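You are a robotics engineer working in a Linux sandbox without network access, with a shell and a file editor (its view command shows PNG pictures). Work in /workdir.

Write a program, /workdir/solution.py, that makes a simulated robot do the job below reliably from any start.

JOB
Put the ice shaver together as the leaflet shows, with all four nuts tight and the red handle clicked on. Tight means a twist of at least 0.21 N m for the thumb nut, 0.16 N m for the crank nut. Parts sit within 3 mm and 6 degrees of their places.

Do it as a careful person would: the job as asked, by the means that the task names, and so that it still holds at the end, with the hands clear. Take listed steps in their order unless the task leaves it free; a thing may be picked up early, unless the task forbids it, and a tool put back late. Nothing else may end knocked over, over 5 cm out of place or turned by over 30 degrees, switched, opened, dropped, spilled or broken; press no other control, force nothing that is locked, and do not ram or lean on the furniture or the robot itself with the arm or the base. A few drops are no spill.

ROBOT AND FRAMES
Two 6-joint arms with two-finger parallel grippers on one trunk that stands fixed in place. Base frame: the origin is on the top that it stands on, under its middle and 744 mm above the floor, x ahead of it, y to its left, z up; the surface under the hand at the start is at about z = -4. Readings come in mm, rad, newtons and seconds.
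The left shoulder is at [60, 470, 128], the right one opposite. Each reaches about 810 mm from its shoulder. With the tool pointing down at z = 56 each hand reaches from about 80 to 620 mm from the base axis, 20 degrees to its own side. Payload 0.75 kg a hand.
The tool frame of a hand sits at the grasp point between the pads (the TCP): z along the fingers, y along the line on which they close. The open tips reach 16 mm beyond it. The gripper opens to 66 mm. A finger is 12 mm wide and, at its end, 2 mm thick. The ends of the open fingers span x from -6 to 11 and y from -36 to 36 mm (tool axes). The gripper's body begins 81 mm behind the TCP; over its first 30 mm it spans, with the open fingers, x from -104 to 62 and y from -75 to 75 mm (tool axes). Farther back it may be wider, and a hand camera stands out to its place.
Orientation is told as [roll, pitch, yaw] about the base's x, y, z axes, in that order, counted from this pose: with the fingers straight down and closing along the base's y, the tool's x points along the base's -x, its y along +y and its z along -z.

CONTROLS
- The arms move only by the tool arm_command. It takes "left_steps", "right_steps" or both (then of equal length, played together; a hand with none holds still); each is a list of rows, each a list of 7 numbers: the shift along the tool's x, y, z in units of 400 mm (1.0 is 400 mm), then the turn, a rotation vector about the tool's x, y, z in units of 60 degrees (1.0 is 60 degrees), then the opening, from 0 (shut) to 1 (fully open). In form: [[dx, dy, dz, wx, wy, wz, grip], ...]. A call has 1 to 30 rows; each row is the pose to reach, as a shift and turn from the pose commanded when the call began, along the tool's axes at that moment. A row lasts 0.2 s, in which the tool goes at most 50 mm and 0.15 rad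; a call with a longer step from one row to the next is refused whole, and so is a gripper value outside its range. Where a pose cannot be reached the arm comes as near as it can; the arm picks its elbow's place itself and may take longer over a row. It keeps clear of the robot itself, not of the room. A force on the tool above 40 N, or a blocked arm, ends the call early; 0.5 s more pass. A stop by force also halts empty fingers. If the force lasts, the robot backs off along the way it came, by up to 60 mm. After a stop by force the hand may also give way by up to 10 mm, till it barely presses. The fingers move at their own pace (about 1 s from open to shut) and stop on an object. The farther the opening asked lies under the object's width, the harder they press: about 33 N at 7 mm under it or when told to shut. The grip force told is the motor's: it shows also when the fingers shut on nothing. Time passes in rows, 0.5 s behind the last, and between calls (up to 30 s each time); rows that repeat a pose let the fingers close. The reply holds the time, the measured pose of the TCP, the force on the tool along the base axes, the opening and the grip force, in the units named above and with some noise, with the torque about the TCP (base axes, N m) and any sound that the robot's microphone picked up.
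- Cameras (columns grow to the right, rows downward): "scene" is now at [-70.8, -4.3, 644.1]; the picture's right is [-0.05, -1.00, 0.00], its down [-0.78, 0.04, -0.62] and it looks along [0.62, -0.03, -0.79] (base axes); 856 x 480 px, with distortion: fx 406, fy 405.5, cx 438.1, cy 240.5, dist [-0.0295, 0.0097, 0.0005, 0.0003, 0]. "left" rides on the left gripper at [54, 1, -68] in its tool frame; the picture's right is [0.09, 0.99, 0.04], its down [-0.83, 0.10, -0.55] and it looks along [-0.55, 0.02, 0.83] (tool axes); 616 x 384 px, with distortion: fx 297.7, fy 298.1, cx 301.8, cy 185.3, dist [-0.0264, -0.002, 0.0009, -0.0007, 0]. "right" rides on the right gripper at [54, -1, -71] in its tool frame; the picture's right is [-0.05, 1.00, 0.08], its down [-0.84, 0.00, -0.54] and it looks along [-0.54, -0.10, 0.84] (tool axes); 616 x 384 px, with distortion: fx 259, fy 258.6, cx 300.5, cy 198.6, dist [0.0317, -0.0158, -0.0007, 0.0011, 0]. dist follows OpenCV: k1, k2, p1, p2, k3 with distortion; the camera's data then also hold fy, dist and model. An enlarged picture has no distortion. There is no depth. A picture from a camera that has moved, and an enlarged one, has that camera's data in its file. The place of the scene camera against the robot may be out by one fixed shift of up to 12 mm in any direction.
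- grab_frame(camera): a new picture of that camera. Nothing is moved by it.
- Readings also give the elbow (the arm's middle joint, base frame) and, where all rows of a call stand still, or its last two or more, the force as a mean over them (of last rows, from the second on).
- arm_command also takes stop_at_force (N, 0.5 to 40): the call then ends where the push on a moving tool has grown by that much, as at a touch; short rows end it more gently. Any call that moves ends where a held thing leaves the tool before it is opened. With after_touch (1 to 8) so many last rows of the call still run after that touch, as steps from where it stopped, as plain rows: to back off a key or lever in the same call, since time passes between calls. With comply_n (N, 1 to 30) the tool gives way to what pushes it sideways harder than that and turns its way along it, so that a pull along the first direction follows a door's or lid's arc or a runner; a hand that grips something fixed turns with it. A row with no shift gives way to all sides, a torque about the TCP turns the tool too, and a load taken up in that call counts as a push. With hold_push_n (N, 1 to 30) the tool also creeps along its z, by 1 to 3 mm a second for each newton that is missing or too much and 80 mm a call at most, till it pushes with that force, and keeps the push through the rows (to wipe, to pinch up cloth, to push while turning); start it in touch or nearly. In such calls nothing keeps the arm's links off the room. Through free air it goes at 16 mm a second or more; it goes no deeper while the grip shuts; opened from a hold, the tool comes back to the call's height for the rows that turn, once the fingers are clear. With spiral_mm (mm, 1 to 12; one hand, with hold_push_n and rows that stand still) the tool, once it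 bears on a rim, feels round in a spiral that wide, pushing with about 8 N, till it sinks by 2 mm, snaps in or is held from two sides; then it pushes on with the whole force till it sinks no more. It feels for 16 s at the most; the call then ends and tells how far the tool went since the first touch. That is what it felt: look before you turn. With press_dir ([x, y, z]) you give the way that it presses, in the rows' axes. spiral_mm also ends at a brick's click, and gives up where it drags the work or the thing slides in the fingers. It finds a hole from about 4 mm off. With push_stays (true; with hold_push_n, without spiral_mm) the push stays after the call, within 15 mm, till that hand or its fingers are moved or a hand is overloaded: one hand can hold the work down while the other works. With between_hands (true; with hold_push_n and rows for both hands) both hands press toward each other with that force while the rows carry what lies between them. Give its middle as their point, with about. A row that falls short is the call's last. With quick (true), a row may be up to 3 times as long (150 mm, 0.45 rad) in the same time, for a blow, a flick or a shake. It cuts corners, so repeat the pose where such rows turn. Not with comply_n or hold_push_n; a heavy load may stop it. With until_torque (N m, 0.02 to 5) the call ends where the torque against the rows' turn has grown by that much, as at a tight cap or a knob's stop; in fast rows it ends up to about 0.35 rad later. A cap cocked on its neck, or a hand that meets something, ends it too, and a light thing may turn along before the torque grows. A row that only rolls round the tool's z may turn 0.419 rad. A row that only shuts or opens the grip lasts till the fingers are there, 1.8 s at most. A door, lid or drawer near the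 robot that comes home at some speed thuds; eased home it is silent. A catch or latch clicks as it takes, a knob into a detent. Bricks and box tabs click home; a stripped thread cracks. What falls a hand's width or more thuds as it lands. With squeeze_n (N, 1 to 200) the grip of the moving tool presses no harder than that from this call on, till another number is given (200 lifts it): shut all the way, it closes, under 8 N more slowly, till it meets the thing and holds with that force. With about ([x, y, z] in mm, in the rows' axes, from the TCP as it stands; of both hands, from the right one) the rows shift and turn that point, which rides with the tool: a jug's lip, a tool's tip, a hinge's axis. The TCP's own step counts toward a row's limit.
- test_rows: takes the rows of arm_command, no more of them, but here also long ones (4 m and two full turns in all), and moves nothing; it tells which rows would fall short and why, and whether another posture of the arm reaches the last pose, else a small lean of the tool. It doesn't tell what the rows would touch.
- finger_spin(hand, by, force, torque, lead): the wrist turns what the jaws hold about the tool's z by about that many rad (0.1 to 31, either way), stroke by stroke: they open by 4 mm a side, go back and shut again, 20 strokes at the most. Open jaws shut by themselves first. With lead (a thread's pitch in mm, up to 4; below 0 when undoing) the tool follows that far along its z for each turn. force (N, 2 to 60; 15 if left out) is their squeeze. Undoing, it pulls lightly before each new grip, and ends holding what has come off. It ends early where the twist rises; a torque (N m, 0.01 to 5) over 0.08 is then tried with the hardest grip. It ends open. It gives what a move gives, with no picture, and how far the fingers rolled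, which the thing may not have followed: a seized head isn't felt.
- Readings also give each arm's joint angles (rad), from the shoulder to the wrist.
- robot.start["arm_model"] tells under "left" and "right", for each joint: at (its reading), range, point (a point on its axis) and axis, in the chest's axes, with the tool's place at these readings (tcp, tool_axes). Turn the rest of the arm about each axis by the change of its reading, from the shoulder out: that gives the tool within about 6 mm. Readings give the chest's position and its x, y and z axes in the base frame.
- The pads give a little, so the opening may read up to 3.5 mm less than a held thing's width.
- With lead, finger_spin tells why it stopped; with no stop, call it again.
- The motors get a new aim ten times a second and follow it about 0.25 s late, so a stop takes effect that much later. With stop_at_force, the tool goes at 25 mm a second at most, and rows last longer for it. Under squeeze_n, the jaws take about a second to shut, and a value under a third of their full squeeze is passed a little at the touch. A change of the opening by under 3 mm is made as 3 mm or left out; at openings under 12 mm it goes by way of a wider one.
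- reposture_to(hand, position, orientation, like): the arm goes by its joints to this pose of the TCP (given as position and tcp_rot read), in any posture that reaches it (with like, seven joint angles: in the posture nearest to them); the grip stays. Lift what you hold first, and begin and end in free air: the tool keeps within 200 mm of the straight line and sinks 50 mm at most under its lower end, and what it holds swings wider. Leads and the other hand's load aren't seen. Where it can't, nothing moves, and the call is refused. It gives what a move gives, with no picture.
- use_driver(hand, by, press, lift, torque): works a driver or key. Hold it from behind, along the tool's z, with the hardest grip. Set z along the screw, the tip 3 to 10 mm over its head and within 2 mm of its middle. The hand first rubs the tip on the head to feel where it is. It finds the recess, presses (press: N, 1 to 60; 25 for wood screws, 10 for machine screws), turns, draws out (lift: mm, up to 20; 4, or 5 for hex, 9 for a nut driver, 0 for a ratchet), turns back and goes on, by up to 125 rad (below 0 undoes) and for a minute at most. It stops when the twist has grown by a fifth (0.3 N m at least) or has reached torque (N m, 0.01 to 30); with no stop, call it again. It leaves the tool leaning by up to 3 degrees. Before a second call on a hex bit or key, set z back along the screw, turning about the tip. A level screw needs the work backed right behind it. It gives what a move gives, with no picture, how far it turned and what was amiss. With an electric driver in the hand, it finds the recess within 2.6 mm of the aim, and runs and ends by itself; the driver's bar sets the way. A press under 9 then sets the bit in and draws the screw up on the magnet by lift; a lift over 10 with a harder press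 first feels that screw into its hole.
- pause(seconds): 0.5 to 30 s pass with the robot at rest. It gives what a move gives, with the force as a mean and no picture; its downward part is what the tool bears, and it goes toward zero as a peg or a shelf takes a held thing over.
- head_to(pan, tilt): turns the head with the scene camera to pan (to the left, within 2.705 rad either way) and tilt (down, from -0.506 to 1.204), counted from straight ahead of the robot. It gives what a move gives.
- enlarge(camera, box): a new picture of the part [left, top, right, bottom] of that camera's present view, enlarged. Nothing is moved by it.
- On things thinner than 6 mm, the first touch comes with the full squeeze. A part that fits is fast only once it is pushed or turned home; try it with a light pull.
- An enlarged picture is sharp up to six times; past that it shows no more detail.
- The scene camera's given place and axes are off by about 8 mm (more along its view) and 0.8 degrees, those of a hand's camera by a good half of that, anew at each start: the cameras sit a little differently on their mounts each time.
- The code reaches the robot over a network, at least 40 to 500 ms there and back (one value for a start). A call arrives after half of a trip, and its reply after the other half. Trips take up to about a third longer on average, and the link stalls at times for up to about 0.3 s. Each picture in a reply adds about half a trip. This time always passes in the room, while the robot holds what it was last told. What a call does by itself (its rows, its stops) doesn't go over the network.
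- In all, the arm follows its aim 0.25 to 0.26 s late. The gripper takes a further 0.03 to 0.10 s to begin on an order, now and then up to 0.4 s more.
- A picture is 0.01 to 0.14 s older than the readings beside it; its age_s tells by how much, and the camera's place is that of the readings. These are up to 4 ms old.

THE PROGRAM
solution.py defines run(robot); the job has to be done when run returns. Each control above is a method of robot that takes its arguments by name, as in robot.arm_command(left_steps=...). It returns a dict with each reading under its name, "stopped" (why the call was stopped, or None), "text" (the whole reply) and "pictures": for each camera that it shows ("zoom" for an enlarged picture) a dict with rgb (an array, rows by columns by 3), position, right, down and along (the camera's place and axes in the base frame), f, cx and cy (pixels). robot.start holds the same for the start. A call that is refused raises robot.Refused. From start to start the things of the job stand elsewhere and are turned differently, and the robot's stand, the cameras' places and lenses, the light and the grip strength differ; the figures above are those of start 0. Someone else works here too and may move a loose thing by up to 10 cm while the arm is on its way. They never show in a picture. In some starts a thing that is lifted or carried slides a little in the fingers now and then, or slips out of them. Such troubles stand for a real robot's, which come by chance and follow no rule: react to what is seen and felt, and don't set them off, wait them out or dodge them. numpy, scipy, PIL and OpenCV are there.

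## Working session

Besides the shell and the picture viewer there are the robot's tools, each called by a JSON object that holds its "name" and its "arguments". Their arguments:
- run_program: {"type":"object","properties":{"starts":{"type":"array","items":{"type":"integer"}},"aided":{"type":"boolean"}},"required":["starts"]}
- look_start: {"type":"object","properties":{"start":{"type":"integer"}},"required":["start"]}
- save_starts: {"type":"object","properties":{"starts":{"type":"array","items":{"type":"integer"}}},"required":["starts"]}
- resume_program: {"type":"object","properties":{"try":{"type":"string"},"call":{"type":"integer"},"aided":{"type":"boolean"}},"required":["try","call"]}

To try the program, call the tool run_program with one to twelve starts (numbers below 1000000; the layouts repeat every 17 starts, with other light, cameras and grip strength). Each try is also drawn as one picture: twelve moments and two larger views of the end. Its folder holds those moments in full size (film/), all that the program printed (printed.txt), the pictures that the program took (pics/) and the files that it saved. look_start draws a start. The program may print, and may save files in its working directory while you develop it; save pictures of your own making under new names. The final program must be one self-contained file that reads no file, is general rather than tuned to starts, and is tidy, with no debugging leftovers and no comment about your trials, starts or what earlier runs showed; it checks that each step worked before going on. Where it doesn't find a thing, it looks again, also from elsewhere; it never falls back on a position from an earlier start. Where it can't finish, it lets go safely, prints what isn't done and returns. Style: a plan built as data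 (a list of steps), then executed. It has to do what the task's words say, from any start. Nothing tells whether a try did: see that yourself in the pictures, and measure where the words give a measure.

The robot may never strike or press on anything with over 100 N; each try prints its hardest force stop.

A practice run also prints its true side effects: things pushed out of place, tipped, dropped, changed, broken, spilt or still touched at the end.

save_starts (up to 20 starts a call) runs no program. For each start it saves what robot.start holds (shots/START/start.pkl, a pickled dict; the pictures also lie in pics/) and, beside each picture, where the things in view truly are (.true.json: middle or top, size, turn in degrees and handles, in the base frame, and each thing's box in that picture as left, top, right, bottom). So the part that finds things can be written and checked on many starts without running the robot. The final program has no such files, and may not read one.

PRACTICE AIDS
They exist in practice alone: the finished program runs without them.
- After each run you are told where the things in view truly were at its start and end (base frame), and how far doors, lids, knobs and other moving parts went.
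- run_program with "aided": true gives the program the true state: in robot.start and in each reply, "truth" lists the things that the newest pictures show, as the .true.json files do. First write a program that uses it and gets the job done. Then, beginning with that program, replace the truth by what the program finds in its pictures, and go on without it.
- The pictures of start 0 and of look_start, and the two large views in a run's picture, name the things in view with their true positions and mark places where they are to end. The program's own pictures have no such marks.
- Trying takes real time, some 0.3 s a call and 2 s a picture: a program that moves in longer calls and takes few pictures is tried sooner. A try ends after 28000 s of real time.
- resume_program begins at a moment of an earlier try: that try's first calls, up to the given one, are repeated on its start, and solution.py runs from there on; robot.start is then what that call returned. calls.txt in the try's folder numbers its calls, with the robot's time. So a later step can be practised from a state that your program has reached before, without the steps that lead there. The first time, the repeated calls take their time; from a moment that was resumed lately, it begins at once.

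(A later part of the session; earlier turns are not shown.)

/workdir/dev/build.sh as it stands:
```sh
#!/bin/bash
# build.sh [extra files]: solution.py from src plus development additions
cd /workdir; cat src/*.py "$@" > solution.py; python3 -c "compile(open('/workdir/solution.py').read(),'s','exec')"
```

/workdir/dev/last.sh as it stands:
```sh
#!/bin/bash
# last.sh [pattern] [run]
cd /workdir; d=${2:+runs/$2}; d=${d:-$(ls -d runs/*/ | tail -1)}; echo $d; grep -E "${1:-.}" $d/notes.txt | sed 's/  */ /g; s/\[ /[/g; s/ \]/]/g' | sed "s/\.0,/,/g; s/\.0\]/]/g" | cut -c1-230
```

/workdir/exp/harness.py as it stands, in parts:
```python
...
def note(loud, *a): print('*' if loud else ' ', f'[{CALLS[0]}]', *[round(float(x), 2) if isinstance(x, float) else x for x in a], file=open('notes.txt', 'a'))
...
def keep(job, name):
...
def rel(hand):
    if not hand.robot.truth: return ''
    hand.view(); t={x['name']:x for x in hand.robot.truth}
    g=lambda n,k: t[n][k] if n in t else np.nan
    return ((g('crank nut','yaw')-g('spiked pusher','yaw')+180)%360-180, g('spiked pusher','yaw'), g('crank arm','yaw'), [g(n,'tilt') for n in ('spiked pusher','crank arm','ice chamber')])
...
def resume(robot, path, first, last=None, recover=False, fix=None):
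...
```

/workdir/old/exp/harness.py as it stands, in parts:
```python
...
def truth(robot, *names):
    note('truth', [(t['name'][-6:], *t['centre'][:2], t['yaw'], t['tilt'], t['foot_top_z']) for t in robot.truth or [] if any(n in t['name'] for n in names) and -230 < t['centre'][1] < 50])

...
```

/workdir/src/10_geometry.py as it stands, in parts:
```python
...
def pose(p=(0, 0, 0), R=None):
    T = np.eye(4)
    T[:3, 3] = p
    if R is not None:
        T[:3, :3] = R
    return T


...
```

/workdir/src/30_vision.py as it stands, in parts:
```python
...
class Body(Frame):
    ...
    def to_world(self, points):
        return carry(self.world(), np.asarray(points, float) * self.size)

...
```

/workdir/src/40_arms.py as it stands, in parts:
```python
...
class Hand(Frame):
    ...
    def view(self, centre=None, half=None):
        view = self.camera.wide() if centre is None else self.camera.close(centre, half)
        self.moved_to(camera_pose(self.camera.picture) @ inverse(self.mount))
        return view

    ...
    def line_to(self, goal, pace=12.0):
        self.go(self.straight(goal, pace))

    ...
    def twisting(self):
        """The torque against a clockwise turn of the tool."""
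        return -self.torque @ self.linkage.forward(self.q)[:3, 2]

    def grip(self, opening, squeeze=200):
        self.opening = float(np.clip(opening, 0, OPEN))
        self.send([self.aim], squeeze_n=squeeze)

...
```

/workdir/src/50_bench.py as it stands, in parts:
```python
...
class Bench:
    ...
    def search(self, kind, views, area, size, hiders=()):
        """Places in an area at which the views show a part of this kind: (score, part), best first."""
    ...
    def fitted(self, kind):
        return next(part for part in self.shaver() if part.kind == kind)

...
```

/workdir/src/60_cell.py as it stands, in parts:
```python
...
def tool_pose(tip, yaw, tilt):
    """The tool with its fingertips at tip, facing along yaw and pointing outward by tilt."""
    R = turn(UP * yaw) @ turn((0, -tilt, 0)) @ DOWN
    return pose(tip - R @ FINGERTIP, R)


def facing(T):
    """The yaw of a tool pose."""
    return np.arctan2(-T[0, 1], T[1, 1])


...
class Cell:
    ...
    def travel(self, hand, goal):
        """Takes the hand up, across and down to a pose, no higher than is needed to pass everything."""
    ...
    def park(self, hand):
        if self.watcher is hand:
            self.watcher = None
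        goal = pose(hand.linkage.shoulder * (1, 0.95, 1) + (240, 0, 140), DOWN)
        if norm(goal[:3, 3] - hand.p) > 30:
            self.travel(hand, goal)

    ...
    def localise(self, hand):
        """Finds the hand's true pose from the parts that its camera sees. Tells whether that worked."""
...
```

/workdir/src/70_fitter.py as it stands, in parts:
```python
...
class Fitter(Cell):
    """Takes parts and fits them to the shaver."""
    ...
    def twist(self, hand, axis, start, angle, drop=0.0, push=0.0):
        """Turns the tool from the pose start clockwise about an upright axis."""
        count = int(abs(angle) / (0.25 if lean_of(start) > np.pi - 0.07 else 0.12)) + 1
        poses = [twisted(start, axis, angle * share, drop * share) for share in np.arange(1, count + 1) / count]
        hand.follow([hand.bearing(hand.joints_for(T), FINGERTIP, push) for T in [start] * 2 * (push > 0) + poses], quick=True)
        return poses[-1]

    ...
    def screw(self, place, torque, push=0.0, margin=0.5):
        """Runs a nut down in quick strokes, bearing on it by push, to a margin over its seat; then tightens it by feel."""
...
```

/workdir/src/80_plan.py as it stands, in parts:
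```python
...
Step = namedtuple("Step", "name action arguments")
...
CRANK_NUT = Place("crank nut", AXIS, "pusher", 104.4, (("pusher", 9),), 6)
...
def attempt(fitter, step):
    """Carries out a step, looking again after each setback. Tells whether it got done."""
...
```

```bash
cd /workdir; for r in 14 13; do echo "## $r"; awk -F'[][]' '$2>1400' runs/049_start$r/notes.txt | grep -E ' felt |TROUBLE|inspect' | sed 's/  */ /g; s/\.0\b//g' | awk 'NR%2==0 || !/felt/' | sed 's/inspect crank nut \[[^]]*\]/I/; s/ felt//' | tail -75 | tr '\n' ';' | cut -c1-4500; echo; done
```

```text
## 14
 [1701] 1.16 0.13 0.11 2.5 4.1 (-110, 120, 157, [0, 1, 0]); [1706] 0.96 0.09 0.11 3 5.2 (-110, 109, 157, [0, 1, 0]); [1710] 0.76 0.07 0.11 3 4.3 (-111, 98, 157, [0, 1, 0]); [1715] 0.56 0.07 0.11 3.5 5.3 (-110, 86, 156, [0, 1, 0]); [1719] 0.36 0.05 0.11 3.5 4.2 (-110, 75, 156, [0, 1, 0]); [1724] 0.16 0.09 0.11 4 4.3 (-111, 64, 156, [0, 1, 0]); [1728] -0.04 0.11 0.11 4 5 (-110, 52, 156, [0, 1, 0]); [1735] I [-0.69 -0.9 -0.46] 0.14;* [1735] TROUBLE tighten the crank nut the crank nut does not come tight ['screw_crank_nut', 'screw'] None; [1777] I [-1.39 -0.97 0.04] 0.01; [1784] I [-0.41 -0.99 -1. ] 0.01; [1792] I [ 0.69 0.2 -0.9 ] 0.01; [1799] 4.74 0.03 0.11 0 -3.8 (-111, -97, 157, [0, 0, 0]); [1803] 4.54 0.04 0.11 0 -4.4 (-110, -109, 157, [0, 0, 0]); [1807] 4.34 0.03 0.11 0 -4.6 (-110, -120, 157, [0, 0, 0]); [1811] 4.14 -0.03 0.11 0 -4.3 (-110, -132, 157, [0, 0, 0]); [1815] 3.94 0.02 0.11 0 -4.5 (-110, -143, 157, [0, 0, 0]); [1819] 3.74 0.03 0.11 0 -4.4 (-110, -154, 158, [0, 0, 0]); [1823] 3.54 0.02 0.11 0 -4.7 (-111, -165, 158, [0, 0, 0]); [1827] 3.34 0.01 0.11 0 -5.1 (-110, -177, 158, [0, 0, 0]); [1831] 3.14 0.04 0.11 0 -4.1 (-111, 172, 158, [0, 0, 0]); [1835] 2.94 0.04 0.11 0 -4.5 (-110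, 160, 158, [0, 0, 0]); [1839] 2.74 0.03 0.11 0 -4.8 (-110, 149, 158, [0, 0, 0]); [1843] 2.54 0.07 0.11 0 -3.5 (-110, 138, 157, [1, 0, 0]); [1847] 2.34 0.05 0.11 0 -4.5 (-110, 126, 157, [1, 0, 0]); [1851] 2.14 0.05 0.11 0 -4.3 (-110, 115, 158, [0, 0, 0]); [1855] 1.94 0.08 0.11 0 -4.5 (-111, 104, 158, [0, 0, 0]); [1859] 1.74 0.06 0.11 0 -4.2 (-110, 92, 158, [0, 0, 0]); [1863] 1.54 0.03 0.11 0 -5.4 (-110, 81, 157, [0, 0, 0]); [1867] 1.34 0.01 0.11 0 -4.3 (-110, 70, 158, [0, 0, 0]); [1871] 1.14 -0.02 0.11 0 -4.9 (-110, 58, 157, [0, 0, 0]); [1875] 0.94 0.01 0.11 0 -4.7 (-111, 47, 157, [0, 0, 0]); [1879] 0.74 0.01 0.11 0 -4.3 (-111, 36, 157, [0, 0, 0]); [1883] 0.54 -0.02 0.11 0 -4.1 (-110, 24, 157, [0, 0, 0]); [1887] 0.34 0.02 0.11 0 -4.2 (-111, 13, 157, [0, 0, 0]); [1891] 0.14 0.06 0.11 0 -5 (-110, 1, 157, [0, 0, 0]); [1895] -0.06 0.02 0.11 0 -5.9 (-111, -10, 157, [0, 0, 0]); [1902] I [ 0.4 -0.25 -0.98] 0.01; [1910] 4.74 0.01 0.1 0 -3.5 (-110, -16, 158, [1, 0, 0]); [1914] 4.54 0.02 0.1 0 -3.9 (-110, -27, 157, [0, 0, 0]); [1918] 4.34 0.06 0.1 0 -5.2 (-111, -38, 157, [0, 0, 0]); [1922] 4.14 0.05 0.1 0 -4.1 (-110, -50, 158, [0, 0, 0]); [1926] 3.94 0.08 0.1 0 -4.2 (-111, -61, 158, [0, 0, 0]); [1930] 3.74 0.01 0.1 0 -3.7 (-110, -73, 158, [0, 0, 0]); [1934] 3.54 0.05 0.1 0 -4.3 (-110, -84, 158, [0, 0, 0]); [1938] 3.34 0.05 0.1 0 -4.7 (-111, -95, 158, [0, 0, 0]); [1942] 3.14 0.04 0.1 0 -3.6 (-110, -107, 158, [0, 0, 0]); [1946] 2.94 0.04 0.1 0 -3.6 (-111, -118, 158, [0, 0, 0]); [1950] 2.74 0.11 0.1 0 -4 (-110, -130, 158, [0, 0, 0]); [1956] 2.55 0.08 0.1 1 3.1 (-110, -141, 158, [0, 1, 0]); [1960] 2.35 0.11 0.1 1 3.3 (-111, -152, 158, [0, 1, 0]); [1965] 2.15 0.07 0.1 1.5 2.5 (-110, -164, 158, [0, 1, 0]); [1969] 1.95 0.09 0.1 1.5 2.5 (-111, -175, 158, [0, 1, 0]); [1974] 1.75 0.06 0.1 2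 5.3 (-110, 173, 158, [0, 1, 0]); [1978] 1.55 0.09 0.1 2 3.7 (-110, 162, 158, [0, 1, 0]); [1982] 1.35 0.04 0.1 2 3.7 (-111, 151, 157, [1, 1, 0]); [1986] 1.15 0.06 0.1 2 4.2 (-110, 139, 157, [1, 1, 0]); [1990] 0.95 0.06 0.1 2 2.4 (-111, 128, 156, [0, 1, 0]); [1994] 0.75 0.12 0.1 2 3.7 (-110, 116, 156, [1, 1, 0]); [1999] 0.55 0.07 0.1 2.5 3.5 (-110, 104, 155, [0, 1, 0]); [2004] 0.35 0.11 0.1 3 4.5 (-111, 94, 155, [0, 1, 0]); [2010] 0.16 0.14 0.1 4 4.5 (-111, 83, 155, [0, 1, 0]); [2016] -0.02 0.1 0.1 5 5.1 (-114, 76, 155, [1, 1, 0]); [2023] I [-0.08 -1.18 -0.87] 0.02; [2030] 4.74 0.14 0.07 5 4.3 (-114, 70, 155, [0, 1, 0]); [2036] 4.56 0.19 0.07 6 5 (-114, 59, 155, [0, 1, 0]); [2042] 4.44 0.23 0.07 7 5.6 (-114, 53, 156, [0, 1, 0]); [2048] 4.31 0.24 0.07 8 6.3 (-114, 46, 156, [0, 1, 0]); [2054] 4.19 0.29 0.07 9 6.6 (-114, 39, 156, [0, 1, 0]); [2060] 4.12 0.34 0.07 10 8.1 (-115, 36, 156, [0, 1, 0]); [2066] 4.05 0.27 0.07 11 7.9 (-115, 32, 156, [0, 1, 0]); [2072] 3.96 0.28 0.07 12 9.4 (-116, 27, 156, [0, 1, 0]); [2078] 3.85 0.4 0.07 13 8.6 (-118, 23, 156, [1, 1, 0]); [2084] 3.78 0.44 0.07 14 7.8 (-119, 20, 156, [1, 2, 0]); [2090] I [-0.53 -1.1 -0.19] 0.02;

## 13
 [1406] inspect bush [0.69 0.72 0.53] [-0.44 0.69 -0.42] 1.35; [1470] inspect crank [0.65 0.55 0.45] [0.65 0.6 0.08] 2.71; [1513] I [-1.24 0.04 5.58] 1.82; [1555] inspect handle [0.57 0.56 0.51] [0.19 0.63 0.98] 3.37; [1575] I [-1.83 0.57 5.43] 0.07; [1582] I [-1.75 0.73 5.13] 0.07; [1592] I [-1.2 2.01 4.78] 0.07; [1602] I [-1.15 1.85 4.43] 0.08; [1612] I [-0.86 1.86 4.05] 0.08; [1622] I [-0.85 2.04 3.57] 0.09; [1631] I [-0.82 1.66 3.42] 0.1; [1641] I [-0.73 1.97 2.88] 0.1; [1651] I [-0.53 2.02 2.46] 0.11; [1661] I [-0.38 1.65 2.18] 0.11; [1671] I [-0.38 1.41 1.9 ] 0.12; [1681] I [-0.44 1.42 1.6 ] 0.13; [1691] I [-0.41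 1.72 1.16] 0.13; [1701] I [-0.48 1.7 0.82] 0.14; [1711] I [-0.43 1.89 0.44] 0.15; [1721] I [-0.45 2.4 -0.24] 0.15; [1731] I [-0.75 0.82 -0.06] 0.15; [1741] I [-0.66 0.97 -0.51] 0.16; [1751] I [-0.54 1.77 -0.98] 0.17; [1759] 1.94 0.05 0.1 0 0.6 (177, -98, 162, [1, 2, 1]); [1763] 1.74 0.06 0.1 0 0.8 (166, -99, 162, [1, 2, 1]); [1767] 1.54 0.04 0.1 0 -0.2 (156, -100, 162, [1, 2, 1]); [1771] 1.34 0.04 0.1 0 1.1 (146, -101, 162, [1, 2, 1]); [1775] 1.14 0.03 0.1 0 0.1 (135, -102, 162, [1, 2, 1]); [1779] 0.94 0.03 0.1 0 0.1 (125, -103, 161, [1, 2, 0]); [1783] 0.74 0.08 0.1 0 0.1 (116, -105, 162, [1, 2, 1]); [1787] 0.54 0.06 0.1 0 0.4 (106, -106, 161, [1, 2, 1]); [1791] 0.34 -0.02 0.1 0 1 (96, -107, 161, [1, 2, 1]); [1795] 0.14 0.02 0.1 0 1.3 (86, -109, 161, [1, 2, 0]); [1799] -0.06 0.03 0.1 0 0.8 (78, -112, 161, [1, 2, 0]); [1805] I [-0.34 1.29 -0.96] 0.17; [1813] 1.94 0.08 0.08 0 0.4 (73, -112, 161, [1, 2, 0]); [1817] 1.74 0.04 0.08 0 0.6 (62, -113, 161, [1, 2, 0]); [1822] 1.54 0.06 0.08 0.5 1.2 (52, -114, 161, [1, 2, 1]); [1826] 1.34 0.05 0.08 0.5 0.9 (42, -115, 161, [1, 2, 1]); [1831] 1.14 0.08 0.08 1 3.2 (32, -116, 161, [2, 2, 1]); [1835] 0.94 0.11 0.08 1 3.3 (21, -116, 161, [1, 2, 1]); [1840] 0.74 0.12 0.08 1.5 4.9 (11, -117, 161, [1, 2, 1]); [1846] 0.54 0.13 0.08 2.5 4.9 (1, -117, 160, [1, 3, 0]); [1852] 0.36 0.09 0.08 3.5 6.4 (-8, -118, 160, [1, 3, 0]); [1857] 0.16 0.13 0.08 4 6.5 (-18, -119, 160, [1, 3, 0]); [1863] -0.03 0.1 0.08 5 4.5 (-29, -119, 160, [2, 3, 0]); [1869] I [-0.46 1.64 -0.85] 0.18; [1877] 1.94 0.08 0.13 5 5.8 (-35, -119, 160, [2, 3, 0]); [1881] 1.74 0.09 0.13 5 5.9 (-45, -120, 159, [2, 3, 0]); [1886] 1.57 0.23 0.13 5.5 5.3 (-52, -122, 159, [2, 3, 0]); [1892] 1.47 0.22 0.13 6.5 5.6 (-54, -126, 159, [2, 3, 0]); [1898] 1.34 0.27 0.13 7.5 8 (-56, -131, 159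, [2, 3, 0]); [1904] 1.24 0.27 0.13 8.5 6.6 (-58, -134, 159, [2, 3, 0]); [1910] 1.11 0.26 0.13 9.5 7.7 (-59, -140, 159, [2, 3, 0]); [1916] 1.03 0.36 0.13 10.5 8.8 (-59, -144, 158, [2, 3, 0]); [1922] 0.97 0.41 0.13 11.5 8.6 (-59, -147, 158, [2, 3, 0]); [1928] 0.91 0.28 0.13 12.5 9.3 (-59, -150, 158, [2, 3, 0]); [1934] 0.82 0.31 0.13 13.5 7.7 (-60, -154, 157, [2, 3, 0]); [1940] 0.74 0.27 0.13 14.5 9.1 (-60, -158, 157, [2, 3, 0]); [1946] 0.64 0.32 0.13 15.5 9.7 (-60, -163, 157, [2, 4, 0]); [1952] 0.57 0.31 0.13 16.5 9.8 (-60, -167, 157, [2, 4, 0]); [1958] 0.5 0.35 0.13 17.5 10.9 (-61, -169, 158, [2, 4, 0]); [1964] 0.42 0.42 0.13 18.5 12.3 (-63, -172, 158, [2, 3, 0]); [1970] I [-1.8 0.05 -0.32] 0.17;
```

```bash
cd /workdir; cat > dev/felt.py <<'E'
import sys,re
for r in sys.argv[1:]:
    print('##',r); seq=[]
    for l in open(f'/workdir/runs/{r}/notes.txt'):
        w=re.sub(r'[\[\](),]',' ',l[1:]).split()
        if len(w)<2: continue
        if w[1]=='felt': seq.append(w)
        elif w[1]=='===' and seq:
            if len(seq[-1])<7: print('  T',' '.join(f'{x[2]}:{x[3]}' for x in seq[-8:]),'idle',seq[-1][4])
            else:
                k=next((i for i in range(len(seq)) if all(float(x[3])>0.1 for x in seq[i:i+3])),0)
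                print('  C',' '.join(f'{x[3]}/{float(x[5]):.0f}'+(f'/{float(x[7]):.0f}' if len(x)>7 else '') for x in seq[max(k-6,0):][::-2][::-1][-22:]),'idle',seq[-1][4])
            seq=[]
E
python3 dev/felt.py 049_start{0,3,4,7,8,15}
```

```text
## 049_start0
  T -0.04:0.06 1.94:0.1 1.87:0.16 1.83:0.15 1.78:0.17 1.74:0.2 1.7:0.28 1.67:0.3 idle 0.09
  T 0.93:0.02 0.84:0.06 0.76:0.07 0.69:0.15 0.63:0.18 0.6:0.26 0.57:0.09 0.5:0.34 idle 0.11
  T 1.7:0.12 1.64:0.16 1.6:0.19 1.56:0.25 1.53:0.24 1.5:0.28 1.47:0.29 1.44:0.36 idle 0.1
  C 0.23/0/-90 0.16/1/-90 0.27/2/-90 0.27/3/-89 0.35/4/-90 0.31/5/-90 0.36/6/-90 0.43/7/-90 idle 0.11
## 049_start3
  T 0.76:0.02 0.67:0.08 0.6:0.11 0.53:0.24 0.5:0.23 0.47:0.29 0.44:0.3 0.41:0.38 idle 0.1
  T 4.39:0.04 4.3:0.03 4.21:0.09 4.14:0.13 4.09:0.15 4.04:0.19 4.0:0.21 3.97:0.3 idle 0.09
  T 3.01:0.06 2.93:0.02 2.84:0.04 2.75:0.16 2.71:0.17 2.66:0.2 2.63:0.27 2.6:0.32 idle 0.08
  C 0.05/0/-92 0.13/0/-92 0.09/2/-92 0.23/2/-93 0.27/3/-95 0.36/4/-96 0.29/5/-96 0.3/6/-97 0.27/7/-96 0.22/8/-97 0.26/9/-97 0.19/10/-97 0.3/11/-97 0.35/12/-97 0.32/13/-97 0.28/14/-97 0.31/14/-97 0.45/16/-97 idle 0.08
## 049_start4
  T 1.29:0.17 1.25:0.17 1.2:0.19 1.17:0.18 1.13:0.24 1.1:0.24 1.07:0.23 1.04:0.32 idle 0.08
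  T 1.33:0.06 1.25:0.03 1.16:0.15 1.11:0.21 1.08:0.24 1.05:0.24 1.02:0.3 0.99:0.36 idle 0.11
  T 1.06:0.08 0.99:0.06 0.91:0.13 0.85:0.19 0.81:0.24 0.78:0.2 0.75:0.3 0.72:0.32 idle 0.09
  C 0.11/0/-27 0.1/0/-38 0.07/2/-48 0.18/2/-58 0.23/3/-65 0.2/4/-70 0.21/5/-77 0.3/6/-81 0.29/7/-85 0.29/8/-86 0.18/9/-85 0.33/10/-87 0.36/11/-87 0.35/12/-90 0.31/12/-91 0.38/14/-91 0.34/14/-91 0.27/16/-91 0.23/16/-91 0.35/18/-92 0.38/18/-92 0.5/20/-91 idle 0.09
## 049_start7
  T 2.5:-0.01 2.4:0.05 2.32:0.12 2.26:0.15 2.21:0.23 2.18:0.2 2.14:0.26 2.11:0.36 idle 0.09
  T 1.6:0.05 1.52:0.07 1.44:0.09 1.37:0.14 1.32:0.23 1.29:0.28 1.26:0.29 1.23:0.33 idle 0.09
  T 2.8:0.06 2.72:0.12 2.66:0.09 2.59:0.15 2.54:0.15 2.49:0.24 2.46:0.27 2.43:0.34 idle 0.07
  C 0.26/0/170 0.19/1/170 0.26/2/169 0.41/3/169 0.46/4/168 idle 0.07
## 049_start8
  T 1.44:0.05 1.36:0.05 1.28:0.15 1.23:0.18 1.18:0.22 1.15:0.24 1.12:0.3 1.09:0.31 idle 0.09
  T 0.71:0.1 0.65:0.1 0.58:0.14 0.53:0.14 0.48:0.25 0.45:0.29 0.42:0.29 0.39:0.32 idle 0.09
  T 1.44:0.05 1.35:0.07 1.28:0.13 1.22:0.14 1.17:0.23 1.14:0.24 1.11:0.27 1.08:0.33 idle 0.09
  C 0.11/0/-33 0.04/1/-35 0.07/1/-35 0.13/2/-38 0.12/2/-39 0.15/4/-39 0.17/4/-39 0.23/6/-42 0.19/6/-42 0.22/8/-42 0.27/8/-43 0.23/10/-44 0.22/10/-44 0.32/12/-46 0.31/12/-46 0.33/14/-48 0.38/14/-49 0.31/16/-49 0.24/16/-50 0.39/18/-50 0.44/18/-51 idle 0.09
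## 049_start15
  T 1.63:0.17 1.59:0.14 1.53:0.06 1.45:0.17 1.41:0.25 1.38:0.29 1.35:0.25 1.32:0.35 idle 0.09
  T 1.72:0.08 1.65:0.14 1.59:0.14 1.54:0.17 1.5:0.23 1.47:0.25 1.44:0.27 1.41:0.32 idle 0.08
  T 1.5:0.21 1.47:0.25 1.44:0.2 1.4:0.16 1.35:0.13 1.3:0.05 1.22:0.19 1.18:0.31 idle 0.09
  C 0.23/0/132 0.22/2/131 0.27/2/129 0.1/4/128 0.19/4/129 0.19/5/129 0.19/6/128 0.27/7/128 0.27/8/128 0.32/9/127 0.2/10/126 0.3/11/126 0.28/12/126 0.3/13/126 0.32/14/126 0.39/15/125 0.46/16/124 idle 0.09
```

```bash
cd /workdir; ls runs/049_start14/state* | sed 's/.*state//; s/.pkl//' | sort -n | tr '\n' ' '; grep STATE runs/049_start14/notes.txt | tail -14 | cut -c1-90; cat > exp/r.py <<'E'
def probe(self, hand, axis, T, angle, torque, push):
    T = self.twist(hand, axis, T, 0.9)
    def log(tag):
        hand.view(); y = [t['yaw'] for t in hand.robot.truth if 'thumb' in t['name'] and t['foot_top_z'][0] > 60]
        b = [t['yaw'] for t in hand.robot.truth if 'base' in t['name']]
        note(False, 'probe', tag, np.degrees(facing(hand.T)), hand.twisting(), y, b)
    for s in (0.04, 0.04, -0.04, -0.04, -0.04):
        T = self.twist(hand, axis, T, s); log('idle')
    hand.grip(0)
    for k in range(12):
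        T = self.twist(hand, axis, T, -0.05); log('undo')
    for k in range(36):
        T = self.twist(hand, axis, T, 0.05); log('do')
    raise RuntimeError('end')
Fitter.tighten = probe
def run(robot): resume(robot, '049_start14/state561.pkl', 'tighten thumb nut 1', 'tighten thumb nut 1')
E
dev/build.sh exp/harness.py exp/r.py
```

```text
62 70 137 212 261 346 389 435 561 606 752 821 932 970 1015 1078 1155 1216 1247 1305 1355 1398 1415 1735 2097 2106   [932] === STATE tighten thumb nut 3 t 1454.7 cpu 142 MB 303
  [970] === STATE put the grating disc into the deck t 1503.9 cpu 149 MB 303
  [1015] === STATE put the chamber onto the disc t 1566.4 cpu 157 MB 303
  [1078] === STATE put the pusher into the chamber t 1651.1 cpu 167 MB 303
  [1155] === STATE put the head onto the chamber t 1751.1 cpu 177 MB 303
  [1216] === STATE put the bush into the head t 1829.1 cpu 187 MB 303
  [1247] === STATE press the bush home t 1870.7 cpu 189 MB 303
  [1305] === STATE put the crank onto the shaft t 1950.4 cpu 200 MB 303
  [1355] === STATE put the crank nut onto the shaft t 2017.2 cpu 208 MB 303
  [1398] === STATE put the handle onto the crank t 2078.5 cpu 215 MB 303
  [1415] === STATE click the handle on t 2121.2 cpu 219 MB 303
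  [1735] === STATE trouble t 2535.4 cpu 234 MB 303
  [2097] === STATE tighten the crank nut t 2986.4 cpu 252 MB 318
  [2106] === STATE take the hands clear and look the shaver over t 3007.6 cpu 253 MB 318
```

{"name": "resume_program", "arguments": {"try": "049_start14", "call": 561, "aided": true}}

```text
start 14: the program ran to its end; ended at 983 s after 120 calls; force stops 0; side effects: shaver nut2 is still touched; picture: runs/050_start14/film.png
truly, at the start (base frame, mm): shaver base middle [369.0, -111.0, 59.0], turned -85.0 degrees; steel ice cup middle [281.0, 58.0, 34.0], turned 94.0 degrees; shaver leg middle [476.0, 247.0, 48.0], turned -63.0 degrees; shaver leg middle [393.0, 251.0, 48.0], turned 165.0 degrees; shaver leg middle [322.0, 267.0, 48.0], turned -90.0 degrees; shaver deck middle [401.0, 132.0, 21.0], turned 85.0 degrees; grating disc middle [402.0, -268.0, 16.0], turned -7.0 degrees; ice chamber middle [403.0, -351.0, 39.0], turned -72.0 degrees; spiked pusher middle [399.0, -479.0, 68.0], turned -63.0 degrees; chamber head middle [334.0, -403.0, 19.0], turned -63.0 degrees; brass bush middle [346.0, -278.0, 20.0], turned 25.0 degrees; crank arm middle [280.0, -302.0, 29.0], turned -91.0 degrees; thumb nut middle [279.0, 256.0, 15.0], turned -7.0 degrees; thumb nut middle [252.0, 217.0, 15.0], turned -111.0 degrees; thumb nut middle [270.0, 157.0, 15.0], turned -45.0 degrees; crank nut middle [263.0, -408.0, 15.0], turned 107.0 degrees
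truly, at the end (base frame, mm): shaver base middle [369.0, -111.0, 59.0], turned -85.0 degrees; steel ice cup middle [368.0, -109.0, 42.0], turned 80.0 degrees; shaver leg middle [336.0, -179.0, 57.0], turned -154.0 degrees; shaver leg middle [326.0, -49.0, 57.0], turned 137.0 degrees; shaver leg middle [444.0, -104.0, 57.0], turned 178.0 degrees; shaver deck middle [359.0, -95.0, 110.0], turned 35.0 degrees; grating disc middle [402.0, -268.0, 16.0], turned -7.0 degrees; ice chamber middle [403.0, -351.0, 39.0], turned -72.0 degrees; spiked pusher middle [399.0, -479.0, 68.0], turned -63.0 degrees; chamber head middle [334.0, -403.0, 19.0], turned -63.0 degrees; brass bush middle [346.0, -278.0, 20.0], turned 25.0 degrees; crank arm middle [280.0, -302.0, 29.0], turned -91.0 degrees; thumb nut middle [279.0, 256.0, 15.0], turned -7.0 degrees; thumb nut middle [252.0, 217.0, 15.0], turned -111.0 degrees; thumb nut middle [444.0, -104.0, 113.0], turned -156.0 degrees; crank nut middle [263.0, -408.0, 15.0], turned 107.0 degrees
```

```bash
cd /workdir; dev/last.sh 'probe|!!|CRASH' | sed 's/ \[[0-9]*\] probe//' | tr '\n' ';'
```

```text
runs/050_start14/; idle 132.85 0.07 [-148] [-85]; idle 130.83 0.07 [-148] [-85]; idle 132.83 -0.12 [-148] [-85]; idle 135.37 -0.12 [-148] [-85]; idle 137.23 -0.1 [-148] [-85]; undo 140.19 -0.34 [-146] [-85]; undo 143.08 -0.29 [-143] [-85]; undo 146.05 -0.21 [-140] [-85]; undo 148.97 -0.2 [-137] [-85]; undo 151.75 -0.16 [-134] [-85]; undo 154.73 -0.13 [-131] [-85]; undo 157.39 -0.16 [-129] [-85]; undo 160.3 -0.14 [-126] [-85]; undo 163.66 -0.11 [-122] [-85]; undo 166.13 -0.15 [-120] [-85]; undo 168.89 -0.11 [-117] [-85]; undo 171.96 -0.14 [-114] [-85]; do 169.07 0.14 [-117] [-85]; do 166.39 0.14 [-120] [-85]; do 163.42 0.15 [-122] [-85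]; do 160.47 0.14 [-125] [-85]; do 157.7 0.22 [-128] [-85]; do 154.71 0.15 [-131] [-85]; do 151.89 0.18 [-134] [-85]; do 149.25 0.22 [-136] [-85]; do 146.4 0.3 [-139] [-85]; do 143.63 0.33 [-142] [-85]; do 140.95 0.36 [-144] [-85]; do 138.33 0.44 [-147] [-85]; do 135.37 0.46 [-149] [-85]; do 132.75 0.49 [-150] [-85]; do 129.88 0.56 [-152] [-85]; do 127.19 0.59 [-154] [-85]; do 124.13 0.51 [-154] [-85]; do 121.1 0.47 [-154] [-85]; do 118.24 0.43 [-154] [-85]; do 115.4 0.37 [-155] [-85]; do 112.19 0.31 [-155] [-85]; do 109.65 0.32 [-155] [-85]; do 106.36 0.21 [-155] [-85]; do 103.7 0.21 [-155] [-85]; do 101.12 0.39 [-155] [-85]; do 98.17 0.5 [-155] [-85]; do 95.81 0.63 [-155] [-85]; do 92.84 0.5 [-156] [-85]; do 89.84 0.52 [-156] [-85]; do 86.8 0.44 [-156] [-85]; do 83.69 0.34 [-156] [-85]; do 80.67 0.29 [-156] [-85]; do 78.02 0.3 [-156] [-85]; do 75.07 0.2 [-156] [-85]; do 72.12 0.22 [-156] [-85]; do 69.52 0.35 [-156] [-85];* [681] CRASH Traceback (most recent call last):; File "solution.py", line 2136, in probe;
```

```bash
cd /workdir; for r in 0 7 3; do grep ' felt ' runs/049_start$r/notes.txt | tail -9 | sed 's/  */ /g; s/\.0\b//g; s/ felt//' | tr '\n' ';'; echo; done
cat > exp/r.py <<'E'
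def probe(self, hand, axis, T, angle, torque, push):
    def log(tag):
        r = rel(hand); note(False, 'probe', tag, round(np.degrees(facing(hand.T))), hand.twisting(), r[0], r[1])
    idle = []
    for s in range(4):
        T = self.twist(hand, axis, T, 0.04); idle.append(hand.twisting())
    hand.grip(0); angle -= 0.16; n = 0
    while n < 2:
        if angle < 0.8: return False
        T = self.twist(hand, axis, T, 0.1); angle -= 0.1
        n = n + 1 if hand.twisting() - np.mean(idle) > 0.1 else 0
    note(False, 'probe idle', np.mean(idle))
    for rep in range(2):
        T = self.twist(hand, axis, T, -0.5); log('back')
        for k in range(16):
            T = self.twist(hand, axis, T, 0.045); log('do')
    raise RuntimeError('end')
def run(robot):
    F = resume(robot, '049_start14/state561.pkl', 'grating disc', 'pusher into')
    try:
        attempt(F, Step('nut', Fitter.mount, (CRANK_NUT,)))
        hand, pusher = F.left, F.bench.fitted('pusher')
        F.park(F.right); hand.grip(40); F.watcher = None
        way = pusher.p - hand.linkage.shoulder; yaw = np.arctan2(way[1], way[0])
        goal = lambda back: tool_pose(pusher.to_world((0, 0, 72)), yaw + 0.5, 1.4) @ pose((0, 0, 8 - back))
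        F.travel(hand, goal(50)); F.localise(hand); hand.line_to(goal(22), 6); F.localise(hand); hand.line_to(goal(0), 6); hand.grip(0)
        note(False, 'probe pinch', hand.width); F.watcher = hand
        keep(F, 'shaft')
        Fitter.tighten = probe
        F.screw(CRANK_NUT, 0.3, 0, 0.7)
    except Exception: note(True, 'CRASH', traceback.format_exc()[-400:])
E
dev/build.sh exp/harness.py exp/r.py
```

```text
 [1914] 1.14 0.27 0.11 3 4.9 (-89, -2, 136, [2, 2, 0]); [1917] 1.09 0.28 0.11 3.5 4.6 (-90, -4, 136, [1, 2, 0]); [1920] 1.04 0.35 0.11 4 4.7 (-90, -7, 136, [2, 2, 0]); [1923] 1.01 0.28 0.11 4.5 4.5 (-90, -9, 135, [2, 2, 0]); [1926] 0.96 0.31 0.11 5 4.5 (-90, -11, 135, [2, 2, 0]); [1929] 0.92 0.4 0.11 5.5 5.2 (-90, -13, 135, [1, 2, 0]); [1932] 0.89 0.36 0.11 6 5.3 (-90, -15, 135, [1, 2, 0]); [1935] 0.86 0.33 0.11 6.5 7 (-90, -16, 135, [1, 2, 0]); [1938] 0.83 0.43 0.11 7 7.2 (-90, -18, 135, [1, 2, 0]);
 [1549] 4.74 0.26 0.07 0 1.7 (170, 71, 156, [1, 2, 0]); [1552] 4.69 0.14 0.07 0.5 2.2 (170, 70, 156, [1, 2, 0]); [1555] 4.59 0.19 0.07 1 3.6 (170, 69, 155, [1, 2, 0]); [1558] 4.52 0.29 0.07 1.5 4.1 (169, 68, 155, [1, 2, 0]); [1561] 4.47 0.26 0.07 2 5.1 (169, 66, 155, [1, 2, 0]); [1564] 4.42 0.38 0.07 2.5 6.5 (169, 64, 155, [1, 2, 0]); [1567] 4.39 0.41 0.07 3 5.8 (169, 63, 155, [1, 2, 0]); [1570] 4.36 0.38 0.07 3.5 5.7 (168, 62, 155, [1, 2, 0]); [1573] 4.33 0.46 0.07 4 5.7 (168, 61, 155, [1, 2, 0]);
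 [1888] 0.13 0.35 0.08 12 8.9 (-97, 152, 159, [2, 3, 0]); [1891] 0.1 0.27 0.08 12.5 8.4 (-97, 150, 159, [2, 3, 0]); [1894] 0.05 0.32 0.08 13 8.9 (-97, 148, 159, [2, 3, 0]); [1897] 0.02 0.33 0.08 13.5 9.1 (-97, 145, 159, [2, 3, 0]); [1900] -0.01 0.28 0.08 14 9.5 (-97, 144, 159, [2, 3, 0]); [1914] 1.64 0.19 0.08 14 9.7 (-97, 143, 159, [2, 3, 0]); [1917] 1.56 0.31 0.08 14.5 11 (-97, 141, 159, [2, 3, 0]); [1920] 1.53 0.27 0.08 15 10.7 (-97, 139, 159, [2, 3, 0]); [1923] 1.48 0.45 0.08 15.5 10.8 (-97, 138, 159, [2, 3, 0]);
```

{"name": "resume_program", "arguments": {"try": "049_start14", "call": 561, "aided": true}}

```text
start 14: the program ran to its end; ended at 1555 s after 536 calls; force stops 0; side effects: shaver pusher is still touched; shaver top is still touched; picture: runs/051_start14/film.png
truly, at the start (base frame, mm): shaver base middle [369.0, -111.0, 59.0], turned -85.0 degrees; steel ice cup middle [281.0, 58.0, 34.0], turned 94.0 degrees; shaver leg middle [476.0, 247.0, 48.0], turned -63.0 degrees; shaver leg middle [393.0, 251.0, 48.0], turned 165.0 degrees; shaver leg middle [322.0, 267.0, 48.0], turned -90.0 degrees; shaver deck middle [401.0, 132.0, 21.0], turned 85.0 degrees; grating disc middle [402.0, -268.0, 16.0], turned -7.0 degrees; ice chamber middle [403.0, -351.0, 39.0], turned -72.0 degrees; spiked pusher middle [399.0, -479.0, 68.0], turned -63.0 degrees; chamber head middle [334.0, -403.0, 19.0], turned -63.0 degrees; brass bush middle [346.0, -278.0, 20.0], turned 25.0 degrees; crank arm middle [280.0, -302.0, 29.0], turned -91.0 degrees; thumb nut middle [279.0, 256.0, 15.0], turned -7.0 degrees; thumb nut middle [252.0, 217.0, 15.0], turned -111.0 degrees; thumb nut middle [270.0, 157.0, 15.0], turned -45.0 degrees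; crank nut middle [263.0, -408.0, 15.0], turned 107.0 degrees
truly, at the end (base frame, mm): shaver base middle [369.0, -111.0, 59.0], turned -85.0 degrees; steel ice cup middle [368.0, -109.0, 42.0], turned 80.0 degrees; shaver leg middle [337.0, -179.0, 57.0], turned -154.0 degrees; shaver leg middle [326.0, -49.0, 57.0], turned 137.0 degrees; shaver leg middle [444.0, -104.0, 57.0], turned 178.0 degrees; shaver deck middle [359.0, -95.0, 110.0], turned 35.0 degrees; grating disc middle [370.0, -111.0, 113.0], turned -5.0 degrees; ice chamber middle [368.0, -109.0, 141.0], turned -49.0 degrees; spiked pusher middle [367.0, -108.0, 173.0], turned -40.0 degrees; chamber head middle [334.0, -403.0, 19.0], turned -63.0 degrees; brass bush middle [346.0, -278.0, 20.0], turned 25.0 degrees; crank arm middle [280.0, -302.0, 29.0], turned -91.0 degrees; thumb nut middle [279.0, 256.0, 15.0], turned -7.0 degrees; thumb nut middle [252.0, 217.0, 15.0], turned -111.0 degrees; thumb nut middle [444.0, -104.0, 113.0], turned -148.0 degrees; crank nut middle [367.0, -106.0, 229.0], turned -159.0 degrees
```

```bash
cd /workdir; dev/last.sh 'probe|!!|CRASH|TROUBLE|STATE|inspect crank|stroke|Trouble' | sed 's/ \[[0-9]*\] probe//; s/inspect crank nut \[[^]]*\]/I/' | tr '\n' ';'
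```

```text
runs/051_start14/; [615] === STATE put the grating disc into the deck t 937.1 cpu 8 MB 163; [668] === STATE put the chamber onto the disc t 1004.2 cpu 16 MB 173; [748] === STATE put the pusher into the chamber t 1108.3 cpu 26 MB 173; [786] I [-2.22 -1.97 4.54] 1.83; [786] === STATE nut t 1161.1 cpu 31 MB 173; pinch 13.0; [796] === STATE shaft t 1182.2 cpu 32 MB 173; [796] stroke [0. 66.61 -93.82]; [802] I [-0.38 0.81 4.54] 0.08; [809] I [0.03 0.43 4.29] 0.08; [818] I [0.55 0.14 4.2] 0.08; [827] I [0.39 -0.16 3.67] 0.08; [837] I [0.24 -0.15 3.21] 0.08; [846] I [0.22 -0.11 2.71] 0.08; [856] I [0.13 -0.11 2.18] 0.08; [865] I [0.3 0.15 1.95] 0.08; [874] I [0.34 0.1 1.59] 0.08; [883] I [0.27 0.1 1.14] 0.09; [914] I [0.01 -0.23 1.85] 0.09; [946] I [-0.1 0.31 1.54] 0.09; [977] I [0.12 -0.11 1.34] 0.09; [1008] I [-0.29 -0.6 0.98] 0.09; idle 0.12; back 0 -0.12 -90.0 -18.0; do -2 0.13 -92.0 -18.0; do -5 0.13 -95.0 -18.0; do -7 0.12 -97.0 -18.0; do -10 0.11 -100.0 -18.0; do -13 0.15 -102.0 -18.0; do -15 0.16 -105.0 -18.0; do -18 0.22 -106.0 -19.0; do -20 0.25 -109.0 -19.0; do -23 0.23 -111.0 -19.0; do -25 0.27 -114.0 -19.0; do -28 0.27 -114.0 -21.0; do -31 0.04 -114.0 -25.0; do -33 0.06 -114.0 -27.0; do -36 0.1 -114.0 -29.0; do -38 0.13 -114.0 -32.0; do -41 0.15 -114.0 -34.0; back -12 -0.19 -99.0 -21.0; do -15 0.11 -101.0 -21.0; do -17 0.2 -104.0 -21.0; do -20 0.18 -106.0 -21.0; do -22 0.24 -109.0 -21.0; do -25 0.22 -111.0 -21.0; do -27 0.24 -112.0 -22.0; do -30 0.25 -113.0 -24.0; do -33 0.34 -115.0 -25.0; do -35 0.27 -115.0 -27.0; do -37 0.35 -116.0 -28.0; do -40 0.32 -118.0 -29.0; do -43 0.31 -119.0 -30.0; do -45 0.31 -119.0 -33.0; do -48 0.31 -119.0 -35.0; do -51 0.27 -119.0 -38.0; do -53 0.24 -119.0 -40.0;* [1097] CRASH recent call last):; File "solution.py", line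 2139, in probe;
```

```bash
cd /workdir; python3 - <<'E'
import ast
for s in (0,3,4,7,8,13,14,15):
    L=[ast.literal_eval(l.split(' ',1)[1]) for l in open(f'runs/049_start{s}/truth.txt')]
    for r in L[::-1]:
        n=[t for t in r if 'thumb' in t[0]]; b=[t for t in r if 'base' in t[0]]
        if len(n)==3 and b: print(s,[ (t[3]-b[0][3]+180)%360-180 for t in n]); break
for run,a in (('049_start14',1330),('051_start14',770),('049_start0',1600),('049_start7',1360)):
    out=[]
    for l in open(f'runs/{run}/truth.txt'):
        n,r=l.split(' ',1)
        if int(n)<a: continue
        r={t[0]:t for t in ast.literal_eval(r)}
        if 'crank nut' in r and 'ed pusher' in r:
            v=int((r['crank nut'][3]-r['ed pusher'][3]+180)%360-180); h=int(r['crank nut'][5][0]-r['ed pusher'][5][0])
            if not out or abs(out[-1][1]-v)>1: out.append((int(n),v,h))
    print(run,' '.join(f'{n}:{v}({h})' for n,v,h in out[:42]))
E
```

```text
0 [78.0, -38.0, 165.0]
3 [-150.0, -98.0, 39.0]
4 [-166.0, -30.0, 51.0]
7 [-35.0, -123.0, -117.0]
8 [48.0, -103.0, -160.0]
13 [146.0, 150.0, 34.0]
14 [-66.0, -158.0, -62.0]
15 [47.0, 72.0, 171.0]
049_start14 1330:-143(121) 1431:-11(110) 1432:-52(110) 1443:67(110) 1444:26(110) 1455:144(109) 1456:103(109) 1466:-127(108) 1467:-160(108) 1477:-7(107) 1478:-23(107) 1489:141(107) 1490:134(107) 1499:80(106) 1512:76(107) 1514:70(107) 1516:66(107) 1518:63(107) 1520:61(107) 1522:57(107) 1524:55(107) 1526:52(107) 1528:50(107) 1530:46(107) 1532:44(106) 1534:41(107) 1536:37(107) 1538:35(106) 1540:30(106) 1542:27(107) 1544:24(106) 1546:21(106) 1548:18(106) 1550:13(106) 1552:8(106) 1554:3(106) 1556:-2(106) 1558:-6(106) 1560:-12(106) 1562:-17(106) 1564:-23(106) 1566:-27(106)
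051_start14 770:-145(121) 812:57(111) 821:-102(110) 831:98(110) 840:-61(109) 850:140(109) 859:-20(109) 868:-180(108) 877:46(108) 890:40(107) 891:34(107) 892:28(107) 893:23(108) 894:17(108) 895:11(108) 896:5(107) 897:0(108) 898:-6(108) 899:-12(108) 900:-17(108) 901:-23(108) 902:-29(108) 903:-35(108) 904:-40(108) 905:-46(107) 906:-52(108) 907:-57(108) 908:-63(108) 922:-68(107) 923:-73(108) 924:-79(107) 925:-85(107) 926:-91(107) 927:-97(107) 928:-102(107) 929:-108(107) 930:-114(107) 931:-119(107) 932:-125(107) 933:-131(107) 934:-136(107) 935:-142(107)
049_start0 1600:61(132) 1699:-40(106) 1708:-144(106) 1717:115(106) 1726:11(106) 1735:-88(105) 1744:170(105) 1753:68(105) 1762:-32(104) 1771:-136(104) 1780:124(104) 1790:22(104) 1799:-76(103) 1808:-177(103) 1817:83(103) 1826:-14(103) 1835:-115(102) 1844:144(102) 1854:41(102) 1863:-57(102) 1872:-90(101)
049_start7 1360:33(-113) 1365:79(149) 1463:-160(118) 1464:159(118) 1473:-82(118) 1474:-122(117) 1483:-6(117) 1484:-46(116) 1493:69(116) 1494:30(116) 1504:147(115) 1505:106(115) 1514:-134(114) 1515:-174(114) 1524:-56(113) 1525:-96(113) 1535:170(113) 1563:168(113)
```

```bash
cd /workdir; cat > dev/turns.py <<'E'
import ast,re,sys
for run in sys.argv[1:]:
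    L={int(l.split(' ',1)[0]):ast.literal_eval(l.split(' ',1)[1]) for l in open(f'/workdir/runs/{run}/truth.txt')}
    out=[]
    for l in open(f'/workdir/runs/{run}/notes.txt'):
        m=re.search(r'\[(\d+)\] down (thumb|crank) nut *\[(.*?)\]',l)
        if not m: continue
        n=int(m[1]); name=m[2]+' nut'; ref='base' if m[2]=='thumb' else 'pusher'
        def rel(r,near=None):
            c=[t for t in r if name in t[0] and t[5][0]>60 and (near is None or abs(t[1]-near[1])+abs(t[2]-near[2])<25)]; b=[t for t in r if ref in t[0]]
            if c and b: t=max(c,key=lambda t:t[5][0]); return t,t[3]-b[0][3]
        a=next(x for k in (n-1,n,n-2) if (x:=rel(L.get(k,[]))))
        e=next(x for k in sorted(L)[::-1] if (x:=rel(L[k],a[0])))
        out.append(f"{m[2][0]} {m[3].split()[2]} {(a[1]-e[1]+180)%360-180:.0f}")
    print(run,' | '.join(out))
E
python3 dev/turns.py 049_start{0,3,4,7,8,13,14,15}
```

```text
049_start0 t 6.23 60 | t 6.39 63 | t 6.43 60 | c 4.69 151
049_start3 t 6.66 17 | t 6.51 10 | t 7. 15 | c 7.56 -15
049_start4 t 6.44 -147 | t 6.69 -143 | t 6.53 -145 | c 5.29 161
049_start7 t 8.33 64 | t 8.4 66 | t 8.34 65 | c 6.18 -87
049_start8 t 7.92 132 | t 7.69 133 | t 7.99 134 | c 5.09 104
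049_start13 t 6.15 101 | t 6.62 99 | t 6.32 117 | c 5.68 168
049_start14 t 6.41 71 | t 6.48 75 | t 7.01 68 | c 4.48 -25
049_start15 t 6.7 93 | t 6.54 93 | t 6.81 92 | c 4.67 -12
```

```bash
cd /workdir; cat > dev/ends.py <<'E'
import ast,sys,math
for run in sys.argv[1:]:
    L=[ast.literal_eval(l.split(' ',1)[1]) for l in open(f'/workdir/runs/{run}/truth.txt')]
    r={t[0]:t for t in L[-1]}; b=r['aver base']
    print(run,' '.join(f"{k.split()[-1] if k!='crank nut' else 'cnut'}({t[1]-b[1]:.0f},{t[2]-b[2]:.0f};{t[4]})" for k,t in r.items() if not any(w in k for w in('base','leg','thumb','deck','arm'))),'crank',(r['crank arm'][3]-b[3]+120+180)%360-180,r['crank arm'][4])
E
python3 dev/ends.py 049_start{0,3,4,7,8,13,14,15}; for s in 0 15 14 13; do dev/last.sh 'TROUBLE' 049_start$s; done
```

```text
049_start0 cup(0,0;0) disc(0,0;0) chamber(0,0;0) pusher(0,0;1) head(0,0;0) bush(0,0;0) cnut(-1,1;1) crank -2.0 2
049_start3 cup(-1,-1;0) disc(1,-1;0) chamber(1,-2;0) pusher(0,-3;2) head(0,-2;0) bush(0,-2;0) cnut(-2,-2;2) crank 0.0 3
049_start4 cup(1,0;0) disc(1,0;0) chamber(1,-1;0) pusher(1,-1;2) head(1,-1;0) bush(1,-1;0) cnut(0,1;2) crank -2.0 3
049_start7 cup(1,1;0) disc(0,0;0) chamber(0,-1;0) pusher(0,-1;1) head(0,-1;0) bush(0,-1;0) cnut(-1,0;1) crank 0.0 2
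049_start8 cup(0,0;0) disc(0,0;0) chamber(0,0;0) pusher(0,0;2) head(0,0;0) bush(0,0;0) cnut(-1,1;2) crank -2.0 3
049_start13 cup(0,0;0) disc(2,0;0) chamber(1,-1;0) pusher(1,-1;2) head(1,-1;0) bush(1,0;0) cnut(-1,0;2) crank -2.0 3
049_start14 cup(-1,2;0) disc(1,0;0) chamber(2,0;0) pusher(2,-1;1) head(2,-1;0) bush(2,-1;0) cnut(0,0;1) crank 0.0 2
049_start15 cup(1,1;0) disc(0,0;0) chamber(0,0;0) pusher(-1,0;2) head(-1,0;0) bush(-2,0;0) cnut(-3,0;2) crank -1.0 3
runs/049_start0
* [1070] TROUBLE put the grating disc into the deck the right arm stopped: stopped in row 4 (right hand): the held thing left the tool; the commanded pose is now the measured one ['mount', 'fetch', 'pick', 'lift', 'go', 'follow', 
* [1096] TROUBLE put the grating disc into the deck the disc is not where it was ['mount', 'fetch', 'pick', 'look_at'] None
* [1220] TROUBLE put the pusher into the chamber the pusher has left the hand ['mount', 'fetch', 'pick', 'look_in_hand'] None
runs/049_start15
* [324] TROUBLE put the deck onto the legs the deck is not where it was ['mount', 'fetch', 'pick', 'look_at'] None
* [1431] TROUBLE put the crank nut onto the shaft the right arm stopped: out of reach ['mount', 'fetch', 'pick', 'line_to', 'go', 'follow', 'send', 'send'] None
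* [1455] TROUBLE put the crank nut onto the shaft the right arm stopped: out of reach ['mount', 'fetch', 'pick', 'line_to', 'go', 'follow', 'send', 'send'] None
runs/049_start14
* [70] TROUBLE put the cup into the base the cup is not where it was ['mount', 'fetch', 'pick', 'look_at'] None
* [1735] TROUBLE tighten the crank nut the crank nut does not come tight ['screw_crank_nut', 'screw'] None
runs/049_start13
* [913] TROUBLE put thumb nut 3 onto its rod the thumb nut is not where it was ['mount', 'fetch', 'pick', 'look_at'] None
```

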